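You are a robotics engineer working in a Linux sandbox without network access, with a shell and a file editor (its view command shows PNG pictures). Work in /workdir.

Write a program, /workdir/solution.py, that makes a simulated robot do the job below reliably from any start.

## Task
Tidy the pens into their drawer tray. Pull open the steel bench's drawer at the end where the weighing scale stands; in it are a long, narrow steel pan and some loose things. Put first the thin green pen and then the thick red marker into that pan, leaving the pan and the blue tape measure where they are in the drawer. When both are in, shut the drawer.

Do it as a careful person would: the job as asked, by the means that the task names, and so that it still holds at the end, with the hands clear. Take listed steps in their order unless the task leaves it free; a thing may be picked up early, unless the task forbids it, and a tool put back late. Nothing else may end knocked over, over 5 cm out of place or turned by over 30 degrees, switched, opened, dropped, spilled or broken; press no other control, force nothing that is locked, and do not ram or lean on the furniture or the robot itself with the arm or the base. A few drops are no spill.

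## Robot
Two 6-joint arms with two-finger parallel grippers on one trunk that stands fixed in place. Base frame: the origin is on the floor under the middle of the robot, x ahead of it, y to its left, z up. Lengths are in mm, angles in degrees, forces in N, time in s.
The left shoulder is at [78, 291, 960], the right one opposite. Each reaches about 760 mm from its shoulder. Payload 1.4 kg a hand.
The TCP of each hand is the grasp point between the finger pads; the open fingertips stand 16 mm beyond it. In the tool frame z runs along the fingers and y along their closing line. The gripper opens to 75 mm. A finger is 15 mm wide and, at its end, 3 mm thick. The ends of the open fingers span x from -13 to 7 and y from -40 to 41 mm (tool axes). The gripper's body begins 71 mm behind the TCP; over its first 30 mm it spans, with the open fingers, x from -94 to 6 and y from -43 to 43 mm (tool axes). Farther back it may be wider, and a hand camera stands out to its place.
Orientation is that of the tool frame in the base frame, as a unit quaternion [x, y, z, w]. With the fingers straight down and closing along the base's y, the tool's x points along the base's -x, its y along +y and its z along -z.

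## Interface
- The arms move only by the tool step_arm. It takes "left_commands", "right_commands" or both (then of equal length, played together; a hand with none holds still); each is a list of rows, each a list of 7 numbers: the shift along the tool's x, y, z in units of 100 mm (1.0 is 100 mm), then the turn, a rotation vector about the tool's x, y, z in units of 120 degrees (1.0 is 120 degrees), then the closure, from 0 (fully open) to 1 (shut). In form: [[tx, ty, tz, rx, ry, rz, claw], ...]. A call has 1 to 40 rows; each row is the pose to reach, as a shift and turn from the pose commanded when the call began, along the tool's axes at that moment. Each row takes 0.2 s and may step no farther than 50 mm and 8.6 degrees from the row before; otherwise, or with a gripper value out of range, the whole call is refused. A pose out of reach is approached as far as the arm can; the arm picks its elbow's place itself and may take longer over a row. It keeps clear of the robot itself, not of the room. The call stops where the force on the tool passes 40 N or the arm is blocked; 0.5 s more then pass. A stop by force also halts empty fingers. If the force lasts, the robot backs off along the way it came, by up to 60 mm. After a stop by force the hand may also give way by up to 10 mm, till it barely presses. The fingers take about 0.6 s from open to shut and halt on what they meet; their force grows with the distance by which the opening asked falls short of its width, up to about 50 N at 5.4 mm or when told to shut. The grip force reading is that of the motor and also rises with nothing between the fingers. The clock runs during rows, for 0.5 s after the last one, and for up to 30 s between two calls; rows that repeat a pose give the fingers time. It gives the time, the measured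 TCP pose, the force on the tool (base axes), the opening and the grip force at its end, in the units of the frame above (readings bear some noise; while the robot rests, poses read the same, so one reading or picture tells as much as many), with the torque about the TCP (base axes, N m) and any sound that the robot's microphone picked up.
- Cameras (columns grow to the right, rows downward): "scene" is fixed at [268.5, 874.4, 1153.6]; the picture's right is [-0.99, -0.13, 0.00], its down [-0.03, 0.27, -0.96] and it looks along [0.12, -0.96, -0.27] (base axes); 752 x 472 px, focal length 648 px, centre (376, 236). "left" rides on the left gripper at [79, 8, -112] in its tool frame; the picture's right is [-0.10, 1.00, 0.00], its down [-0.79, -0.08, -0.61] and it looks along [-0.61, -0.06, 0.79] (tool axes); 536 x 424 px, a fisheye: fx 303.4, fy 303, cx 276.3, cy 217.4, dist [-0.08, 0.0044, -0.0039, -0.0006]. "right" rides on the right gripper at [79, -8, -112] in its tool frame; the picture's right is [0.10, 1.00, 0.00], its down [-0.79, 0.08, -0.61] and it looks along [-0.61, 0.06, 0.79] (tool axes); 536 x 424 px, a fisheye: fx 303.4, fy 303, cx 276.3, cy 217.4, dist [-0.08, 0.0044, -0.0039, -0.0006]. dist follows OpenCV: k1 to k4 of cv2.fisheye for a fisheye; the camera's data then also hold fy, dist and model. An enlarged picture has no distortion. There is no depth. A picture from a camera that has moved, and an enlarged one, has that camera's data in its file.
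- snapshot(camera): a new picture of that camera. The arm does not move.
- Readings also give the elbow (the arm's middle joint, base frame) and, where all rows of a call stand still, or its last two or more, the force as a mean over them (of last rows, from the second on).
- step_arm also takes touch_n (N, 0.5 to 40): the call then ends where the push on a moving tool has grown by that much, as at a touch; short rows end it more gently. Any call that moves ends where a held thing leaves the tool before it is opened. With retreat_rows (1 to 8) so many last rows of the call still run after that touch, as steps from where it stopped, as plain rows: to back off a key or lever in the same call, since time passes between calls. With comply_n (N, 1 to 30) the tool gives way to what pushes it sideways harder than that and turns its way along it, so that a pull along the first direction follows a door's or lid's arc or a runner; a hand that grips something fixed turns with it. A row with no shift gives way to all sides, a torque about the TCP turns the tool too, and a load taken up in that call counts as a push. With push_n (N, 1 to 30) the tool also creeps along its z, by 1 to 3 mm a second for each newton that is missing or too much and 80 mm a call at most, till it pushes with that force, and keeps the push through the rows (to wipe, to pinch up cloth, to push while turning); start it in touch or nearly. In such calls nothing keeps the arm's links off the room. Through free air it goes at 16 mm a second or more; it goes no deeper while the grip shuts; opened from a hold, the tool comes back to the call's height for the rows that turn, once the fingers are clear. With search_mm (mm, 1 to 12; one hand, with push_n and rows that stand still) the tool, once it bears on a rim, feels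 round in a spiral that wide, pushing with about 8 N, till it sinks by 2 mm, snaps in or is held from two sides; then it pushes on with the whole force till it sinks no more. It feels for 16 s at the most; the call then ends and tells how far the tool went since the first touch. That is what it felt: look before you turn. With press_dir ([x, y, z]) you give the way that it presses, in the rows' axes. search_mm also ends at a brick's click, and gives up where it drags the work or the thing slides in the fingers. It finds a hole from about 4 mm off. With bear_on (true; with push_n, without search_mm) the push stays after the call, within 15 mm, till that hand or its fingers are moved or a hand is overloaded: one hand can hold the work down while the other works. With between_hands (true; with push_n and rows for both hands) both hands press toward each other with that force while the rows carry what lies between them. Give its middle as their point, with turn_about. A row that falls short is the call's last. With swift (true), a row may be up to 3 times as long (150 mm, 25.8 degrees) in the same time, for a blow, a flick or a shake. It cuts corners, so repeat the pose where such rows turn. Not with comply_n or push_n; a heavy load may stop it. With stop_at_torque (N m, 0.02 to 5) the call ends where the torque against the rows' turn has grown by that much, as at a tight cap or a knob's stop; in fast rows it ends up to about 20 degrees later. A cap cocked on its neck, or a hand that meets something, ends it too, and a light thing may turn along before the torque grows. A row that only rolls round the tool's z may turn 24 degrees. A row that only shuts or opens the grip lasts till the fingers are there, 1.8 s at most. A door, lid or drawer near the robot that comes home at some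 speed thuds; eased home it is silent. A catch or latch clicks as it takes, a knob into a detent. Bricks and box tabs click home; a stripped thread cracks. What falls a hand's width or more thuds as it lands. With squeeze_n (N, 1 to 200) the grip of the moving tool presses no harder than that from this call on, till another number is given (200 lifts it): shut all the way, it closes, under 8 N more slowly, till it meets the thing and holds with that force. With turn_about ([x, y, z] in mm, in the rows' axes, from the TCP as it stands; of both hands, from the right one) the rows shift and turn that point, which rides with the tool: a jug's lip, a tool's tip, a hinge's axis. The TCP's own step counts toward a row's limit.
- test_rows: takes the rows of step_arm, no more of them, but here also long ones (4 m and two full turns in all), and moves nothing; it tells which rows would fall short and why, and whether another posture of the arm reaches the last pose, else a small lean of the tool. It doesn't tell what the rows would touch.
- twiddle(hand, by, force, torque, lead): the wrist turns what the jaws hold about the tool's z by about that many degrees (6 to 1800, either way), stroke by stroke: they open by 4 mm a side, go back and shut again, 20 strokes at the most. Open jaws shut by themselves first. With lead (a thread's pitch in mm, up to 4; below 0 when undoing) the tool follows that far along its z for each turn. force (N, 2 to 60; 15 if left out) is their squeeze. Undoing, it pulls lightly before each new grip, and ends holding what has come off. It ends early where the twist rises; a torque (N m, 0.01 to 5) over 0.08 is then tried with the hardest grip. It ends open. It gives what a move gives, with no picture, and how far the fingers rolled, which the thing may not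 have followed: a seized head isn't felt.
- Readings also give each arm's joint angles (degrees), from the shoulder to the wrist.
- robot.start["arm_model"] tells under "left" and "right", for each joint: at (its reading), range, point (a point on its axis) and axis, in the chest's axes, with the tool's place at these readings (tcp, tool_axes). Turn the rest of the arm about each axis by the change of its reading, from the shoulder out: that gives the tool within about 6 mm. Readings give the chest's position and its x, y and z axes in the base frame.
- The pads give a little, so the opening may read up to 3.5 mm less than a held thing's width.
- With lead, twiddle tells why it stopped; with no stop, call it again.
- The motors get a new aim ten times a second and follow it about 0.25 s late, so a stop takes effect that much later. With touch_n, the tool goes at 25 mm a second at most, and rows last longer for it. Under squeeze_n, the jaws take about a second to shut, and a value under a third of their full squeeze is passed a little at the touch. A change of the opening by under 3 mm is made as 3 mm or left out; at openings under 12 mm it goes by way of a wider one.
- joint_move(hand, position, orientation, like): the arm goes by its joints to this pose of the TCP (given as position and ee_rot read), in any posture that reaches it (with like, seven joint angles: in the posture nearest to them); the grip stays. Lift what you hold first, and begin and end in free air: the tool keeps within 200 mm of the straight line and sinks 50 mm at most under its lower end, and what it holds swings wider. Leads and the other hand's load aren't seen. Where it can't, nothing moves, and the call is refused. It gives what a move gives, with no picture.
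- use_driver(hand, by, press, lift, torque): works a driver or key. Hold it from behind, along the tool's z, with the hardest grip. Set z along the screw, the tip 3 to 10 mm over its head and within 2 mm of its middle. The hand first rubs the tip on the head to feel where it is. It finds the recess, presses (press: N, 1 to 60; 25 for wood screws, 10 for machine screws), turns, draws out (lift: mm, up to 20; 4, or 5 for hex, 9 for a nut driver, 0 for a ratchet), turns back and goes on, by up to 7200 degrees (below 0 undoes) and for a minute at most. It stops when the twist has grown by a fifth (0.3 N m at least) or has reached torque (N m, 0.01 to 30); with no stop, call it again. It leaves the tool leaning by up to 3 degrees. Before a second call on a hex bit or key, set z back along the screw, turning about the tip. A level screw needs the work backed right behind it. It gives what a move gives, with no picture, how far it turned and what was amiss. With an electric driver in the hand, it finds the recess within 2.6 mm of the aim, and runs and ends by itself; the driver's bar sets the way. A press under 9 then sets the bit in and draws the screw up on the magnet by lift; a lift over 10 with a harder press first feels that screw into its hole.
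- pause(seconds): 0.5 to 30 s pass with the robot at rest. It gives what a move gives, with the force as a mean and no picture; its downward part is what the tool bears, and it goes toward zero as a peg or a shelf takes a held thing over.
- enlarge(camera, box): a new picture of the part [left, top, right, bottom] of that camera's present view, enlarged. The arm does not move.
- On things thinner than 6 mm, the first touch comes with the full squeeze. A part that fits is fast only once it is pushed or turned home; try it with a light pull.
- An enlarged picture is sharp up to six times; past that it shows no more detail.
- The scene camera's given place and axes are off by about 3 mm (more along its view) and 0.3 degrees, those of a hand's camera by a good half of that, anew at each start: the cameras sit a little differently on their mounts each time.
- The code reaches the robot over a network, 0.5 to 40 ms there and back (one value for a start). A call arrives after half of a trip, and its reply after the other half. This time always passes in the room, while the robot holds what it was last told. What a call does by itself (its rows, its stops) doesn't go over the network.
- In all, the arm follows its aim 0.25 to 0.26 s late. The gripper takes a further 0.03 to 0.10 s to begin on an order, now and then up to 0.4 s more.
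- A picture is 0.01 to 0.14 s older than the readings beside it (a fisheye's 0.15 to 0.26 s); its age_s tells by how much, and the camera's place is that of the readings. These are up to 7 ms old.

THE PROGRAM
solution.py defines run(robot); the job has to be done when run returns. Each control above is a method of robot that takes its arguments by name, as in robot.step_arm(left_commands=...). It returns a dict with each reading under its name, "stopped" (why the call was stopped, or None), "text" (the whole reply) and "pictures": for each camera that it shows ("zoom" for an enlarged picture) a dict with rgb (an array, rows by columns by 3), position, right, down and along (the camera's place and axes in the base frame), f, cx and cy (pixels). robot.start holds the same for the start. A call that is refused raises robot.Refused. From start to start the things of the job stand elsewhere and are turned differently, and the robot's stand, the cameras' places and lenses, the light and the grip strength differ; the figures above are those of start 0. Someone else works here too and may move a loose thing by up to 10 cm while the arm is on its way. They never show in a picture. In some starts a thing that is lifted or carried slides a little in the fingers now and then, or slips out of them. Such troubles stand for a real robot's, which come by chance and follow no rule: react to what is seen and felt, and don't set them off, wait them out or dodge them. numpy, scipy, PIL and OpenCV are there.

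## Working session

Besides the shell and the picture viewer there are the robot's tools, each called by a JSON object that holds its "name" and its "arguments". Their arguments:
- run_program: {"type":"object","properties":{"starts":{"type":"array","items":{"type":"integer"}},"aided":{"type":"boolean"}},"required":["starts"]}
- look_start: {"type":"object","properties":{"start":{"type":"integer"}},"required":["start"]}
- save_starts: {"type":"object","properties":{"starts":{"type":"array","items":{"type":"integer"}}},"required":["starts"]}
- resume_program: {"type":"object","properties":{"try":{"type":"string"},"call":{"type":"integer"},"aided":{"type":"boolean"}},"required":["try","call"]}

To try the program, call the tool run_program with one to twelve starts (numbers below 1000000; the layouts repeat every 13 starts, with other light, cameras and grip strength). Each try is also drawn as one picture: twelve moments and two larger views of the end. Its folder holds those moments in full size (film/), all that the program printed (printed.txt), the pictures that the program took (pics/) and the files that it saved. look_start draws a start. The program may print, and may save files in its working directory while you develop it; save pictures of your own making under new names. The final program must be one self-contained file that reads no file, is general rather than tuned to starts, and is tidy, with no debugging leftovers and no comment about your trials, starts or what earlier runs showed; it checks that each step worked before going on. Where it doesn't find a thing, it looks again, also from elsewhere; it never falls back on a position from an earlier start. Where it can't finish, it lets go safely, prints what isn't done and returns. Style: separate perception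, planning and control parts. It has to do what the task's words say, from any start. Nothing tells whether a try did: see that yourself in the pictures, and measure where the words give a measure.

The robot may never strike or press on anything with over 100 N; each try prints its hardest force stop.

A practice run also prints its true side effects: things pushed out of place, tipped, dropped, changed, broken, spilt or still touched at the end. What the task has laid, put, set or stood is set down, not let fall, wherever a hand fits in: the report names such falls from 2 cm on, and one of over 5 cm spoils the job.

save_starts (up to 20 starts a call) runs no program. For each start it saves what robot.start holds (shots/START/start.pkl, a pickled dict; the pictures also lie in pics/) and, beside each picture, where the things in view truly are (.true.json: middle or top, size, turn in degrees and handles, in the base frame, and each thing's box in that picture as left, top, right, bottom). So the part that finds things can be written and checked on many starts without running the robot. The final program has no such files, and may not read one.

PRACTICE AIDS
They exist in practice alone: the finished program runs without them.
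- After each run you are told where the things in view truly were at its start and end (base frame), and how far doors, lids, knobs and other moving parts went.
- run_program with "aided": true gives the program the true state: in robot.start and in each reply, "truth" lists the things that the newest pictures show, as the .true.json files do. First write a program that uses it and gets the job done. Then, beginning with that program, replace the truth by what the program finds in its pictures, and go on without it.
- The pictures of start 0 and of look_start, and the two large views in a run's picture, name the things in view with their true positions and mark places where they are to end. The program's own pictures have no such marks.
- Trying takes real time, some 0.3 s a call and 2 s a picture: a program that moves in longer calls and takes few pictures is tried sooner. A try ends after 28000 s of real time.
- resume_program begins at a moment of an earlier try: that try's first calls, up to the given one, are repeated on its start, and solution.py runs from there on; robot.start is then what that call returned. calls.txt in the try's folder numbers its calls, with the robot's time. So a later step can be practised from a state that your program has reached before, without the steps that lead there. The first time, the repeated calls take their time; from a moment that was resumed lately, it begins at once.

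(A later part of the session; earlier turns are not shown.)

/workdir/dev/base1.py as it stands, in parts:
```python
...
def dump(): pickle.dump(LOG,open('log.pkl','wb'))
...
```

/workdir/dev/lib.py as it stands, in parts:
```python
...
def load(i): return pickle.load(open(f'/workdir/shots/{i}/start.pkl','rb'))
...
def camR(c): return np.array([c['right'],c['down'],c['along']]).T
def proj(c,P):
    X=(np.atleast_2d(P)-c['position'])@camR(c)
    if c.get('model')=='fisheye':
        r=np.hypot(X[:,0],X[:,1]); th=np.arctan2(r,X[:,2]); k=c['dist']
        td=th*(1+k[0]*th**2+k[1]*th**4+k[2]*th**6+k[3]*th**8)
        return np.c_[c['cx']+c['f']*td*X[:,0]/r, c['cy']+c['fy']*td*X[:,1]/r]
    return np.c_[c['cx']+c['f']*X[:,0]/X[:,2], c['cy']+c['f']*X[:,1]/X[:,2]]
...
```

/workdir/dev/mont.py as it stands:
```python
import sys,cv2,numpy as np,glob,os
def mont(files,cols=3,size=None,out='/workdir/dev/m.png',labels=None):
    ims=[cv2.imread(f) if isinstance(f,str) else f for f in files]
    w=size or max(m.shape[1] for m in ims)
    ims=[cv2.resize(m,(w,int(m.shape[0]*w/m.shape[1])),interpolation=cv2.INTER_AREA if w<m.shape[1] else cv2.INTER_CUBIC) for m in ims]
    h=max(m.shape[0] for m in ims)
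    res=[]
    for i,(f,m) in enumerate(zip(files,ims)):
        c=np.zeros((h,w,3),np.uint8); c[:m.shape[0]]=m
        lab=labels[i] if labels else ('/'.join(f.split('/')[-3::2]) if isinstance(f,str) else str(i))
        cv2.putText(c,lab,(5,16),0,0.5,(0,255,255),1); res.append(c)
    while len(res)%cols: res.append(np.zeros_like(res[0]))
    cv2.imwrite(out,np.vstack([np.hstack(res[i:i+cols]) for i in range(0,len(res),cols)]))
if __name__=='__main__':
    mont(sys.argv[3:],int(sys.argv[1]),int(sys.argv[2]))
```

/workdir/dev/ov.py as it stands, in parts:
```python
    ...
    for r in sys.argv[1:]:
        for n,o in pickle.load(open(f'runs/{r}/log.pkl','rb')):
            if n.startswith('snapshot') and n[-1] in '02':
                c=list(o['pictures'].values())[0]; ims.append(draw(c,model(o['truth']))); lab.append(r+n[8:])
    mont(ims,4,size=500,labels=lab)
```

{"name": "run_program", "arguments": {"starts": [3,5,6,8,9,10,11,12,17,20,26], "aided": true}}

```text
start 3: the program ran to its end; ended at 56 s after 42 calls; force stops 0; side effects: none; picture: runs/007_start3/film.png
truly, at the start (base frame, mm): tool drawer middle [816.0, -50.0, 771.0], slid to 0.0 (shut 0.0, open 380.0)
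truly, at the end (base frame, mm): tool drawer middle [465.0, -50.0, 771.0], slid to 350.9 (shut 0.0, open 380.0); pen middle [496.0, 27.0, 740.0], turned 157.0 degrees; small steel pan middle [513.0, -166.0, 767.0], turned -29.0 degrees; marker pen middle [407.0, 138.0, 744.0], turned 169.0 degrees
truly, parts that move: tool drawer slides from 0 (shut) to 380 (open) mm: 0 at the start, 0 to 350.9 on the way, 350.9 at the end; bucket handle turns from 93 (shut) to -93 (open) degrees: 93 at the start, 93 to 93 on the way, 93 at the end
grip right t 11.3 [627.7 -87.2 790.2] gap 11.9 59.9 F [-4.3, -0.9, 3.3] None
grip right t 19.1 [409.7 -85.4 790.5] gap 38.0 0.1 F [-0.1, 0.1, 0.1] None
grip right t 21.5 [412.  -82.9 789.1] gap 11.9 59.7 F [-1.9, -2.8, -0.7] None
grip right t 27.7 [273.7 -80.7 788.7] gap 38.0 0.0 F [-1.5, -2.5, 0.4] None

start 5: the program ran to its end; ended at 56 s after 42 calls; force stops 0; side effects: none; picture: runs/007_start5/film.png
truly, at the start (base frame, mm): tool drawer middle [816.0, -100.0, 771.0], slid to 0.0 (shut 0.0, open 380.0)
truly, at the end (base frame, mm): tool drawer middle [483.0, -100.0, 771.0], slid to 332.9 (shut 0.0, open 380.0); pen middle [566.0, 27.0, 740.0], turned -20.0 degrees; small steel pan middle [438.0, -180.0, 767.0], turned -90.0 degrees; marker pen middle [409.0, 54.0, 744.0], turned 106.0 degrees
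truly, parts that move: tool drawer slides from 0 (shut) to 380 (open) mm: 0 at the start, 0 to 332.9 on the way, 332.9 at the end; bucket handle turns from 93 (shut) to -93 (open) degrees: 93 at the start, 93 to 93 on the way, 93 at the end
grip right t 11.8 [ 632.  -137.8  792.8] gap 9.8 60.1 F [-1.5, 1.5, 1.5] None
grip right t 19.2 [ 400.7 -141.7  789.9] gap 37.9 0.0 F [-0.8, -2.5, 1.8] None
grip right t 21.8 [ 397.5 -129.2  788.3] gap 11.0 60.4 F [-3.5, -0.3, 3.1] None
grip right t 27.7 [ 283.2 -126.4  784.7] gap 37.9 0.0 F [-1.7, -1.9, 1.2] None
UNREACHABLE look [-8.4] [ 35.2  69.9  13.8  96.4  90.  -44.8]
UNREACHABLE look [-8.9] [33.  70.  13.8 96.3 90.  -2. ]
UNREACHABLE look [-8.4] [33.3 69.9 13.8 96.4 90.  33.2]

start 6: the program ran to its end; ended at 53 s after 42 calls; force stops 0; side effects: tool drawer is still touched; picture: runs/007_start6/film.png
truly, at the start (base frame, mm): tool drawer middle [816.0, -50.0, 771.0], slid to 0.0 (shut 0.0, open 380.0)
truly, at the end (base frame, mm): tool drawer middle [650.0, -50.0, 771.0], slid to 166.6 (shut 0.0, open 380.0); pen middle [704.0, 83.0, 740.0], turned -52.0 degrees; small steel pan middle [678.0, -179.0, 767.0], turned 2.0 degrees
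truly, parts that move: tool drawer slides from 0 (shut) to 380 (open) mm: 0 at the start, 0 to 166.9 on the way, 166.6 at the end; bucket handle turns from 93 (shut) to -93 (open) degrees: 93 at the start, 93 to 93 on the way, 93 at the end
grip right t 11.3 [626.2 -86.5 787. ] gap 11.5 56.8 F [-3.0, -0.7, 0.4] None
grip right t 19.0 [442.5 -76.3 776.1] gap 38.2 0.0 F [-2.0, -1.3, 1.1] None
grip right t 21.5 [442.9 -78.7 780.9] gap 0.0 43.5 F [-3.0, -2.0, 2.2] None
grip right t 27.9 [249.1 -74.7 770.8] gap 38.2 0.0 F [-0.6, 0.3, 1.4] None
UNREACHABLE look [-236.8] [ 22.7  73.7  13.8  92.5  90.  -57.3]
UNREACHABLE look [-248.5] [ 21.   73.8  13.8  92.4  90.  -14. ]
UNREACHABLE look [-243.4] [21.1 73.8 13.8 92.4 90.  21.1]
UNREACHABLE look [-223.3] [19.6 74.7 13.8 91.6 80.  89.6]
UNREACHABLE look [-176.4] [ 13.8  72.8  13.8  93.4  90.  -66.2]
UNREACHABLE look [-193.4] [ 12.1  73.1  13.8  93.2  90.  -22.9]
UNREACHABLE look [-187.9] [12.2 73.  13.8 93.3 90.  12.2]
UNREACHABLE look [-176.9] [10.6 74.1 13.8 93.9 80.1 80.4]

start 8: the program ran to its end; ended at 57 s after 42 calls; force stops 0; side effects: none; picture: runs/007_start8/film.png
truly, at the start (base frame, mm): tool drawer middle [816.0, -50.0, 771.0], slid to 0.0 (shut 0.0, open 380.0)
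truly, at the end (base frame, mm): tool drawer middle [479.0, -50.0, 771.0], slid to 337.4 (shut 0.0, open 380.0); pen middle [517.0, 111.0, 740.0], turned 70.0 degrees; small steel pan middle [453.0, -154.0, 767.0], turned -90.0 degrees; marker pen middle [405.0, 114.0, 744.0], turned 101.0 degrees
truly, parts that move: tool drawer slides from 0 (shut) to 380 (open) mm: 0 at the start, 0 to 337.4 on the way, 337.4 at the end; bucket handle turns from 93 (shut) to -93 (open) degrees: 93 at the start, 93 to 93 on the way, 93 at the end
grip right t 11.3 [627.4 -88.2 790.7] gap 11.3 51.1 F [-4.2, -1.9, 2.4] None
grip right t 19.1 [411.6 -85.7 788.8] gap 37.3 0.0 F [-0.5, -0.4, 0.1] None
grip right t 21.6 [410.4 -92.5 789.9] gap 11.5 51.3 F [-0.8, 0.4, 1.8] None
grip right t 28.4 [285.9 -90.3 789.2] gap 37.4 0.1 F [-0.2, 0.7, 0.8] None

start 9: the program ran to its end; ended at 56 s after 42 calls; force stops 0; side effects: none; picture: runs/007_start9/film.png
truly, at the start (base frame, mm): tool drawer middle [816.0, -50.0, 771.0], slid to 0.0 (shut 0.0, open 380.0)
truly, at the end (base frame, mm): tool drawer middle [489.0, -50.0, 771.0], slid to 326.8 (shut 0.0, open 380.0); pen middle [555.0, 105.0, 740.0], turned 83.0 degrees; small steel pan middle [538.0, -181.0, 767.0], turned -167.0 degrees; marker pen middle [397.0, 88.0, 744.0], turned 111.0 degrees
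truly, parts that move: tool drawer slides from 0 (shut) to 380 (open) mm: 0 at the start, 0 to 326.8 on the way, 326.8 at the end; bucket handle turns from 93 (shut) to -93 (open) degrees: 93 at the start, 93 to 93 on the way, 93 at the end
grip right t 11.4 [629.6 -86.5 789.1] gap 11.0 51.9 F [-5.2, -1.7, 1.7] None
grip right t 18.7 [409.8 -94.8 787. ] gap 38.0 0.0 F [-1.4, -0.4, -0.5] None
grip right t 21.2 [410.4 -85.5 791. ] gap 11.6 51.6 F [-3.5, -0.4, 2.6] None
grip right t 28.2 [298.3 -83.4 790.2] gap 37.4 0.1 F [-1.2, -0.4, 0.0] None

start 10: the program ran to its end; ended at 54 s after 42 calls; force stops 0; side effects: none; picture: runs/007_start10/film.png
truly, at the start (base frame, mm): tool drawer middle [866.0, -100.0, 771.0], slid to 0.0 (shut 0.0, open 380.0)
truly, at the end (base frame, mm): tool drawer middle [535.0, -100.0, 771.0], slid to 331.3 (shut 0.0, open 380.0); pen middle [606.0, 4.0, 740.0], turned 164.0 degrees; small steel pan middle [509.0, -202.0, 767.0], turned -90.0 degrees; marker pen middle [472.0, 75.0, 744.0], turned -120.0 degrees
truly, parts that move: tool drawer slides from 0 (shut) to 380 (open) mm: 0 at the start, 0 to 331.3 on the way, 331.3 at the end; bucket handle turns from 93 (shut) to -93 (open) degrees: 93 at the start, 93 to 93 on the way, 93 at the end
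grip right t 11.7 [ 679.5 -141.3  793.6] gap 11.3 50.0 F [-2.4, -0.3, 0.9] None
grip right t 18.8 [ 451.6 -142.4  790.1] gap 37.3 0.1 F [0.1, 0.4, -1.2] None
grip right t 21.3 [ 452.2 -138.4  795.1] gap 12.0 50.2 F [-3.4, -0.8, 1.9] None
grip right t 27.5 [ 337.9 -137.   793.4] gap 37.8 0.1 F [-1.9, -1.2, 1.6] None
UNREACHABLE look [-87.8] [ 32.1  71.4  13.8  94.9  90.  -47.9]
UNREACHABLE look [-93.3] [30.  71.5 13.8 94.8 90.  -5. ]
UNREACHABLE look [-89.] [30.3 71.4 13.8 94.8 90.  30.3]
UNREACHABLE look [-59.5] [28.7 72.2 13.8 92.5 80.1 98.8]

start 11: the program ran to its end; ended at 54 s after 42 calls; force stops 0; side effects: none; picture: runs/007_start11/film.png
truly, at the start (base frame, mm): tool drawer middle [866.0, -50.0, 771.0], slid to 0.0 (shut 0.0, open 380.0)
truly, at the end (base frame, mm): tool drawer middle [524.0, -50.0, 771.0], slid to 342.2 (shut 0.0, open 380.0); pen middle [590.0, 122.0, 740.0], turned -133.0 degrees; small steel pan middle [574.0, -144.0, 767.0], turned -68.0 degrees; marker pen middle [500.0, 102.0, 744.0], turned 83.0 degrees; tape measure middle [754.0, -130.0, 768.0], turned -90.0 degrees
truly, parts that move: tool drawer slides from 0 (shut) to 380 (open) mm: 0 at the start, 0 to 342.2 on the way, 342.2 at the end; bucket handle turns from 93 (shut) to -93 (open) degrees: 93 at the start, 93 to 93 on the way, 93 at the end
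grip right t 11.8 [677.  -88.8 791.5] gap 11.8 50.2 F [-6.1, -2.5, 1.2] None
grip right t 20.1 [463.5 -87.1 790.8] gap 37.8 0.0 F [-0.8, 0.0, 1.0] None
grip right t 22.6 [466.7 -84.6 788.6] gap 12.0 50.3 F [-2.3, -1.8, 0.5] None
grip right t 29.0 [328.7 -82.8 785.5] gap 37.8 0.1 F [-1.9, -2.1, 0.3] None
UNREACHABLE look [-21.8] [ 28.   70.2  13.8  96.   90.  -52. ]
UNREACHABLE look [-30.] [25.9 70.4 13.8 95.8 90.  -9.1]
UNREACHABLE look [-25.3] [26.1 70.3 13.8 95.9 90.  26.1]
UNREACHABLE look [-4.5] [24.3 69.5 17.3 92.5 80.  94.4]

start 12: the program ran to its end; ended at 55 s after 42 calls; force stops 0; side effects: none; picture: runs/007_start12/film.png
truly, at the start (base frame, mm): tool drawer middle [816.0, -50.0, 771.0], slid to 0.0 (shut 0.0, open 380.0)
truly, at the end (base frame, mm): tool drawer middle [473.0, -50.0, 771.0], slid to 343.5 (shut 0.0, open 380.0); pen middle [543.0, 109.0, 740.0], turned 54.0 degrees; small steel pan middle [492.0, -153.0, 767.0], turned 117.0 degrees; marker pen middle [421.0, 89.0, 744.0], turned 67.0 degrees
truly, parts that move: tool drawer slides from 0 (shut) to 380 (open) mm: 0 at the start, 0 to 343.5 on the way, 343.5 at the end; bucket handle turns from 93 (shut) to -93 (open) degrees: 93 at the start, 93 to 93 on the way, 93 at the end
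grip right t 10.9 [624.6 -87.9 791. ] gap 12.1 51.4 F [-5.0, -2.0, 3.0] None
grip right t 18.4 [410.9 -91.7 788.9] gap 37.8 0.0 F [-4.2, -3.7, 3.5] None
grip right t 20.9 [413.8 -91.  788.5] gap 11.7 50.7 F [-3.1, -1.2, 1.0] None
grip right t 27.3 [280.4 -96.8 784.3] gap 37.4 0.1 F [-0.3, -1.0, 0.5] None

start 17: the program ran to its end; ended at 55 s after 42 calls; force stops 0; side effects: none; picture: runs/007_start17/film.png
truly, at the start (base frame, mm): tool drawer middle [866.0, -50.0, 771.0], slid to 0.0 (shut 0.0, open 380.0)
truly, at the end (base frame, mm): tool drawer middle [532.0, -50.0, 771.0], slid to 334.0 (shut 0.0, open 380.0); pen middle [592.0, 144.0, 740.0], turned -160.0 degrees; small steel pan middle [506.0, -157.0, 767.0], turned -90.0 degrees; marker pen middle [453.0, 83.0, 744.0], turned 97.0 degrees
truly, parts that move: tool drawer slides from 0 (shut) to 380 (open) mm: 0 at the start, 0 to 334 on the way, 334 at the end; bucket handle turns from 93 (shut) to -93 (open) degrees: 93 at the start, 93 to 93 on the way, 93 at the end
grip right t 11.4 [678.1 -88.5 791.4] gap 11.8 58.4 F [-6.0, -2.1, 2.1] None
grip right t 19.4 [464.  -83.6 789.9] gap 37.8 0.2 F [1.7, 0.6, -1.1] None
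grip right t 21.9 [464.9 -83.2 789.9] gap 11.8 58.9 F [-1.9, -2.8, -0.4] None
grip right t 28.2 [334.1 -79.7 787.1] gap 37.8 0.1 F [-1.6, -1.9, 0.8] None
UNREACHABLE look [-35.5] [ 27.6  70.5  13.8  95.8  90.  -52.4]
UNREACHABLE look [-43.9] [25.5 70.7 13.8 95.7 90.  -9.5]
UNREACHABLE look [-39.3] [25.7 70.6 13.8 95.7 90.  25.7]
UNREACHABLE look [-13.8] [24.  71.5 13.8 94.1 80.  94. ]

start 20: the program ran to its end; ended at 54 s after 42 calls; force stops 0; side effects: none; picture: runs/007_start20/film.png
truly, at the start (base frame, mm): tool drawer middle [866.0, -100.0, 771.0], slid to 0.0 (shut 0.0, open 380.0)
truly, at the end (base frame, mm): tool drawer middle [517.0, -100.0, 771.0], slid to 349.6 (shut 0.0, open 380.0); pen middle [583.0, 61.0, 740.0], turned -10.0 degrees; small steel pan middle [529.0, -255.0, 767.0], turned 179.0 degrees; marker pen middle [430.0, 48.0, 744.0], turned -75.0 degrees; tape measure middle [710.0, -206.0, 768.0], turned -90.0 degrees
truly, parts that move: tool drawer slides from 0 (shut) to 380 (open) mm: 0 at the start, 0 to 349.6 on the way, 349.6 at the end; bucket handle turns from 93 (shut) to -93 (open) degrees: 93 at the start, 93 to 93 on the way, 93 at the end
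grip right t 12.2 [ 675.4 -139.3  788.3] gap 11.8 60.4 F [-4.8, -0.8, 3.3] None
grip right t 19.5 [ 461.8 -142.2  787.3] gap 37.8 0.1 F [-1.9, -0.6, 2.0] None
grip right t 22.0 [ 463.1 -141.   788.8] gap 12.0 59.7 F [-2.7, -1.4, 0.5] None
grip right t 28.1 [ 326.4 -145.6  789. ] gap 38.0 0.0 F [-1.1, 0.0, 0.2] None
UNREACHABLE look [-57.2] [ 33.2  70.9  13.8  95.4  90.  -46.8]
UNREACHABLE look [-62.] [31.1 71.  13.8 95.3 90.  -3.9]
UNREACHABLE look [-57.7] [31.3 70.9 13.8 95.3 90.  31.3]
UNREACHABLE look [-27.] [29.7 71.7 13.8 92.8 80.1 99.8]

start 26: the program ran to its end; ended at 55 s after 42 calls; force stops 0; side effects: none; picture: runs/007_start26/film.png
truly, at the start (base frame, mm): tool drawer middle [816.0, 0.0, 771.0], slid to 0.0 (shut 0.0, open 380.0)
truly, at the end (base frame, mm): tool drawer middle [460.0, 0.0, 771.0], slid to 356.3 (shut 0.0, open 380.0); pen middle [483.0, 129.0, 740.0], turned 65.0 degrees; small steel pan middle [434.0, -100.0, 767.0], turned -90.0 degrees; marker pen middle [389.0, 113.0, 744.0], turned -65.0 degrees
truly, parts that move: tool drawer slides from 0 (shut) to 380 (open) mm: 0 at the start, 0 to 356.3 on the way, 356.3 at the end; bucket handle turns from 93 (shut) to -93 (open) degrees: 93 at the start, 93 to 93 on the way, 93 at the end
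grip right t 11.3 [626.6 -36.1 790.1] gap 11.6 50.8 F [-4.7, -2.6, 1.0] None
grip right t 18.7 [411.4 -35.5 788. ] gap 37.7 0.1 F [-2.0, -2.2, 0.4] None
grip right t 21.1 [415.  -35.3 798.4] gap 11.9 50.2 F [-2.7, -2.9, 2.3] None
grip right t 27.3 [274.5 -33.5 797.8] gap 37.7 0.1 F [0.3, 0.9, 0.7] None
```

```bash
cd /workdir; python3 - <<'EOF'
import sys,glob; sys.path.insert(0,'dev')
from lib import *
from mont import mont
for r in sorted(glob.glob('runs/00[57]*')):
    L=pickle.load(open(r+'/log.pkl','rb'))
    print(r,[(n.split(':')[1],round(o['right_position'][0]),o['right_wrist_force'][0],o['right_finger_gap'],o['stopped']) for n,o in L if n.endswith('pull')], [[t for t in o['truth'] if t['name']=='tool drawer'][0]['now'] for n,o in L if n.endswith('view4')])
lay={}
for r in sorted(glob.glob('runs/00[57]*')):
    L=pickle.load(open(r+'/log.pkl','rb')); T={}
    for n,o in L:
        for t in o.get('truth') or []: T[t['name']]=t
    H=np.array(T['tool drawer']['handles'][0]); k=int(r.split('start')[1])%13
    lay[k]=dict(H=[H[0]+T['tool drawer']['now'],H[1]],**{n:[t['centre'][0]-H[0],t['centre'][1]-H[1],t['yaw']] for n,t in T.items() if 'yaw' in t})
for k in sorted(lay): print(k,{a:np.round(b).astype(int).tolist() for a,b in lay[k].items()})
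print(T)
pickle.dump(lay,open('dev/layouts.pkl','wb'))
L=pickle.load(open('runs/007_start6/log.pkl','rb'))
for n,o in L:
    if n.endswith('pull'): print(o['text'][o['text'].index('right_pos'):])
mont([list(o['pictures'].values())[0]['rgb'][:,:,::-1] for n,o in L if n.startswith('snap')][:6],3,size=536)
EOF
```

```text
runs/005_start1 [('pull', 402, 13.0, 11.8, None), ('pull', 255, 12.6, 11.8, None)] [220.0]
runs/005_start13 [('pull', 410, 10.9, 11.5, None), ('pull', 244, 5.1, 0.0, None)] [217.3]
runs/005_start2 [('pull', 455, 12.7, 10.1, None), ('pull', 293, 13.1, 11.9, None)] [221.1]
runs/007_start10 [('pull', 454, 16.6, 11.3, None), ('pull', 336, 17.4, 11.8, None)] [221.7]
runs/007_start11 [('pull', 461, 17.4, 11.8, None), ('pull', 333, 17.4, 12.0, None)] [212.0]
runs/007_start12 [('pull', 409, 13.5, 11.9, None), ('pull', 280, 14.8, 11.5, None)] [213.1]
runs/007_start17 [('pull', 462, 20.5, 11.8, None), ('pull', 336, 18.9, 11.8, None)] [211.0]
runs/007_start20 [('pull', 458, 17.0, 11.8, None), ('pull', 327, 17.2, 12.0, None)] [215.2]
runs/007_start26 [('pull', 409, 11.1, 11.6, None), ('pull', 276, 10.3, 11.9, None)] [217.4]
runs/007_start3 [('pull', 408, 13.5, 11.9, None), ('pull', 275, 13.1, 11.9, None)] [216.9]
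runs/007_start5 [('pull', 402, 11.6, 9.8, None), ('pull', 278, 13.4, 11.0, None)] [223.8]
runs/007_start6 [('pull', 415, -0.7, 0.0, 'stopped in row 22 (right hand): the held thing left the tool; the commanded pose is now the measured one'), ('pull', 249, -0.3, 0.0, None)] [166.9]
runs/007_start8 [('pull', 410, 14.6, 11.3, None), ('pull', 282, 16.9, 11.5, None)] [214.5]
runs/007_start9 [('pull', 411, 17.5, 11.0, None), ('pull', 294, 18.3, 11.6, None)] [215.5]
0 {'H': [626, 0], 'small steel pan': [164, -100, -90], 'tape measure': [383, -100, -90], 'marker pen': [119, 113, -65], 'pen': [213, 129, 65]}
1 {'H': [626, -50], 'small steel pan': [212, -61, -72], 'tape measure': [364, -80, -90], 'pen': [274, 221, -14], 'marker pen': [98, 171, -86]}
2 {'H': [676, -50], 'small steel pan': [281, -82, -84], 'tape measure': [412, -80, -90], 'pen': [178, 166, 139], 'marker pen': [75, 45, -86]}
3 {'H': [626, -50], 'small steel pan': [238, -116, -29], 'tape measure': [430, -80, -90], 'pen': [221, 77, 157], 'marker pen': [132, 188, 169]}
4 {'H': [676, -50], 'small steel pan': [164, -107, -90], 'tape measure': [384, -107, -90], 'marker pen': [111, 133, 97], 'pen': [250, 194, -160]}
5 {'H': [626, -100], 'small steel pan': [145, -80, -90], 'tape measure': [363, -80, -90], 'pen': [273, 127, -20], 'marker pen': [116, 154, 106]}
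6 {'H': [626, -50], 'small steel pan': [219, -129, 2], 'tape measure': [411, -80, -90], 'pen': [245, 133, -52], 'marker pen': [94, 103, -71]}
7 {'H': [676, -100], 'small steel pan': [203, -155, 179], 'tape measure': [384, -106, -90], 'pen': [257, 161, -10], 'marker pen': [104, 148, -75]}
8 {'H': [626, -50], 'small steel pan': [164, -104, -90], 'tape measure': [383, -104, -90], 'pen': [228, 161, 70], 'marker pen': [116, 164, 101]}
9 {'H': [626, -50], 'small steel pan': [239, -131, -167], 'tape measure': [419, -80, -90], 'pen': [256, 155, 83], 'marker pen': [98, 138, 111]}
10 {'H': [676, -100], 'small steel pan': [164, -102, -90], 'tape measure': [383, -102, -90], 'pen': [261, 104, 164], 'marker pen': [127, 175, -120]}
11 {'H': [676, -50], 'small steel pan': [240, -94, -68], 'tape measure': [420, -80, -90], 'pen': [256, 172, -133], 'marker pen': [166, 152, 83]}
12 {'H': [626, -50], 'small steel pan': [210, -103, 117], 'tape measure': [420, -80, -90], 'pen': [261, 159, 54], 'marker pen': [139, 139, 67]}
{'tool drawer': {'name': 'tool drawer', 'centre': [489.0, -50.0, 771.0], 'handles': [[299.0, -50.0, 790.0]], 'moves': 'slides', 'axis': [-1.0, 0.0, 0.0], 'now': 326.8, 'shut_open': [0.0, 380.0]}, 'bucket handle': {'name': 'bucket handle', 'centre': [805.0, 134.0, 488.0], 'handles': [[793.0, 130.0, 487.0]], 'moves': 'turns', 'axis': [0.34, -0.94, 0.0], 'pivot': [930.0, 180.0, 495.0], 'now': 93.0, 'shut_open': [93.0, -93.0]}, 'small steel pan': {'name': 'small steel pan', 'centre': [538.0, -181.0, 767.0], 'size': [265.0, 162.0, 65.0], 'yaw': -167.0, 'tilt': 0, 'foot_top_z': [735.0, 800.0]}, 'tape measure': {'name': 'tape measure', 'centre': [718.0, -130.0, 768.0], 'size': [72.0, 32.0, 67.0], 'yaw': -90.0, 'tilt': 1, 'foot_top_z': [735.0, 802.0]}, 'pen': {'name': 'pen', 'centre':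 [555.0, 105.0, 740.0], 'size': [142.0, 12.0, 10.0], 'yaw': 83.0, 'tilt': 0, 'foot_top_z': [735.0, 745.0]}, 'marker pen': {'name': 'marker pen', 'centre': [397.0, 88.0, 744.0], 'size': [135.0, 20.0, 18.0], 'yaw': 111.0, 'tilt': 0, 'foot_top_z': [735.0, 753.0]}}
right_position: [414.7, -81.7, 780.2]
right_ee_rot: [0.645, -0.635, 0.296, -0.306]
right_wrist_force: [-0.7, 0.3, 1.0]
right_ft_torque: [0.01, 0.01, 0.02]
right_finger_gap: 0.0
right_grasp_force: 42.4
right_joint angles: [48.9, 37.8, 0.0, 128.8, -25.7, 124.6, -54.6]
right_elbow: [178.9, -162.9, 1169.0]
right joints allow a turn about the tool's z of: [180.0, -60.0]
chest position: [0.1, 0.1, 960.0]
chest axes: [[1.0, 0.0, 0.0], [0.0, 1.0, 0.0], [0.0, 0.0, 1.0]]
stopped in row 22 (right hand): the held thing left the tool; the commanded pose is now the measured one
right_position: [248.9, -76.6, 773.6]
right_ee_rot: [0.699, -0.695, 0.119, -0.119]
right_wrist_force: [-0.3, 0.8, -1.0]
right_ft_torque: [0.01, 0.04, -0.01]
right_finger_gap: 0.0
right_grasp_force: 43.8
right_joint angles: [63.5, 24.4, 0.0, 130.6, 16.0, 107.3, -28.2]
right_elbow: [118.1, -184.0, 1199.8]
right joints allow a turn about the tool's z of: [30.0, -10.0]
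chest position: [0.1, 0.1, 960.0]
chest axes: [[1.0, 0.0, 0.0], [0.0, 1.0, 0.0], [0.0, 0.0, 1.0]]
```

View /workdir/dev/m.png

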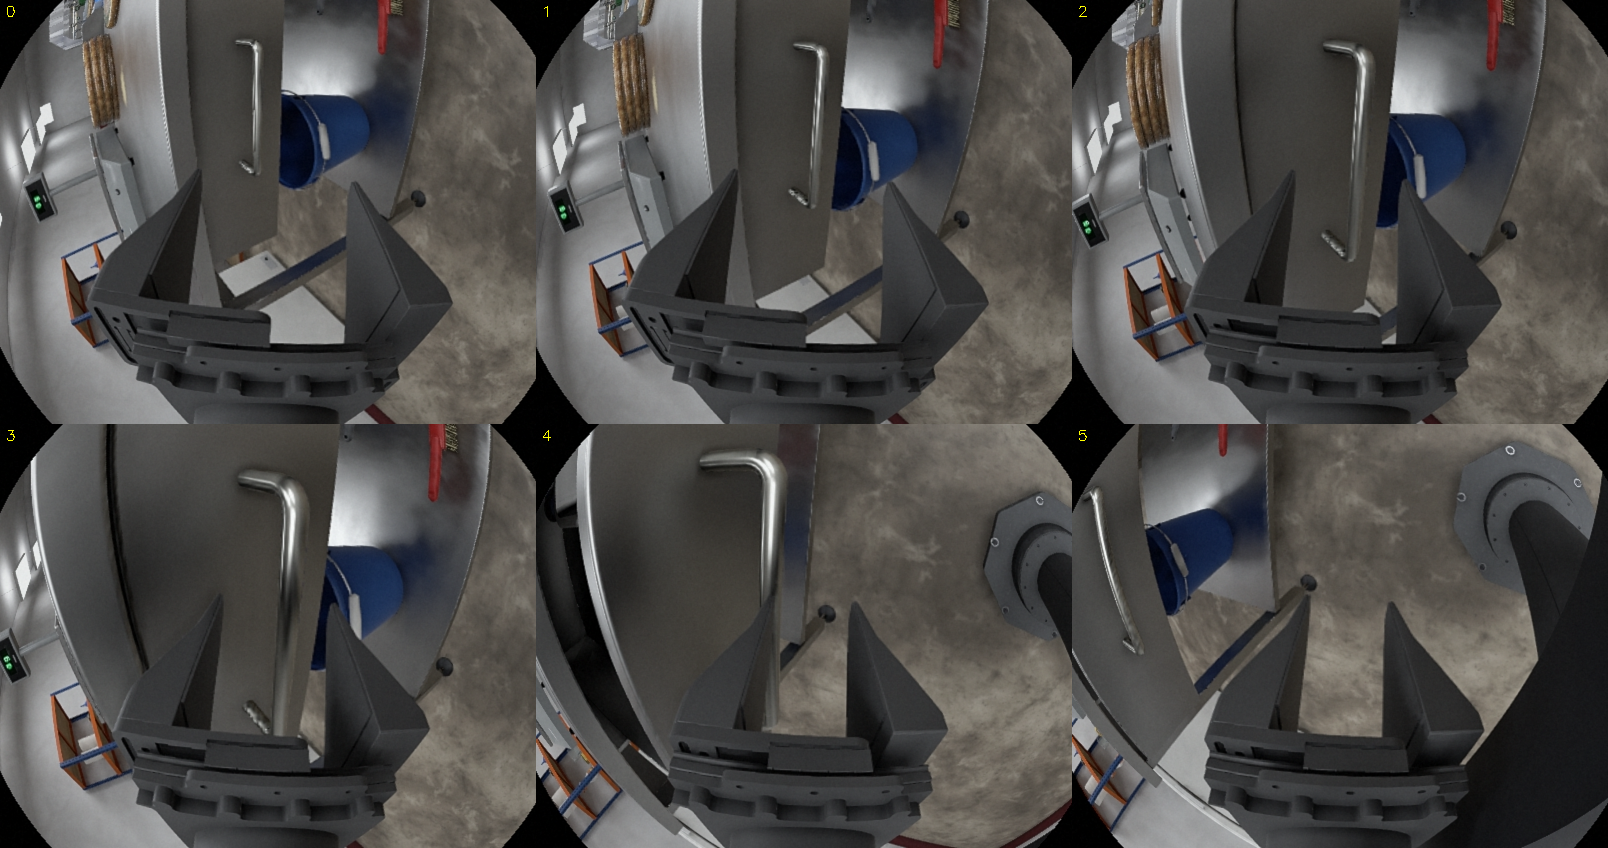

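```bash
cd /workdir; cat > dev/t5.py <<'EOF'
import sys; sys.path.insert(0,'dev')
from lib import *
from mont import mont
L=pickle.load(open('runs/007_start8/log.pkl','rb'))
ims=[];last=None
for n,o in L:
    if 'left_position' in o: last=o
    if n in ('snapshot:lookleft0','snapshot:lookleft1','snapshot:lookright0','snapshot:view4'):
        h=list(o['pictures'])[0]; c=o['pictures'][h]
        p=np.array(last[h+'_position']); R=Rot.from_quat(last[h+'_ee_rot']).as_matrix(); g=last[h+'_finger_gap']
        print(h,(np.array(c['position'])-p)@R, R.T@camR(c), list(o))
        im=cv2.resize((255*(c['rgb'][:,:,::-1]/255.)**.6).astype(np.uint8),None,fx=2,fy=2,interpolation=cv2.INTER_CUBIC)
        def line(pts,col):
            P=np.vstack([np.linspace(a,b,10) for a,b in zip(pts,pts[1:])])
            cv2.polylines(im,[((proj(c,p+P@R.T)*2+.5)*16).astype(np.int32)],False,col,1,cv2.LINE_AA,4)
        for s in (1,-1):
            line([[x,s*(g/2+t),z] for x,t,z in [(6,0,-55),(7,0,16),(-8,0,16),(-48,0,-21),(-62,0,-31),(-77,0,-38),(-94,0,-42)]],(0,255,255))
            line([[x,s*(g/2+t),z] for x,t,z in [(7,3,16),(7,6,-5),(6,25,-50),(6,25,-63)]],(0,255,0))
        line([[6,-43,-63],[6,43,-63],[6,43,-78],[6,-43,-78],[6,-43,-63]],(0,0,255))
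        ims.append(im)
mont(ims,2,size=1000)
EOF
python3 dev/t5.py
```

```text
right [  78.79   -7.56 -113.08] [[ 0.1  -0.79 -0.61]
 [ 1.    0.08  0.06]
 [-0.   -0.61  0.79]] ['stopped', 'text', 'taken', 'truth', 'pictures']
left [  77.76    7.2  -113.2 ] [[-0.1  -0.79 -0.61]
 [ 0.99 -0.08 -0.06]
 [-0.   -0.61  0.79]] ['stopped', 'text', 'taken', 'truth', 'pictures']
left [  77.88    7.19 -113.47] [[-0.1  -0.79 -0.61]
 [ 1.   -0.08 -0.06]
 [ 0.   -0.61  0.79]] ['stopped', 'text', 'taken', 'truth', 'pictures']
right [  79.21   -7.32 -112.8 ] [[ 0.1  -0.79 -0.61]
 [ 1.    0.08  0.06]
 [ 0.   -0.61  0.79]] ['stopped', 'text', 'taken', 'truth', 'pictures']
```

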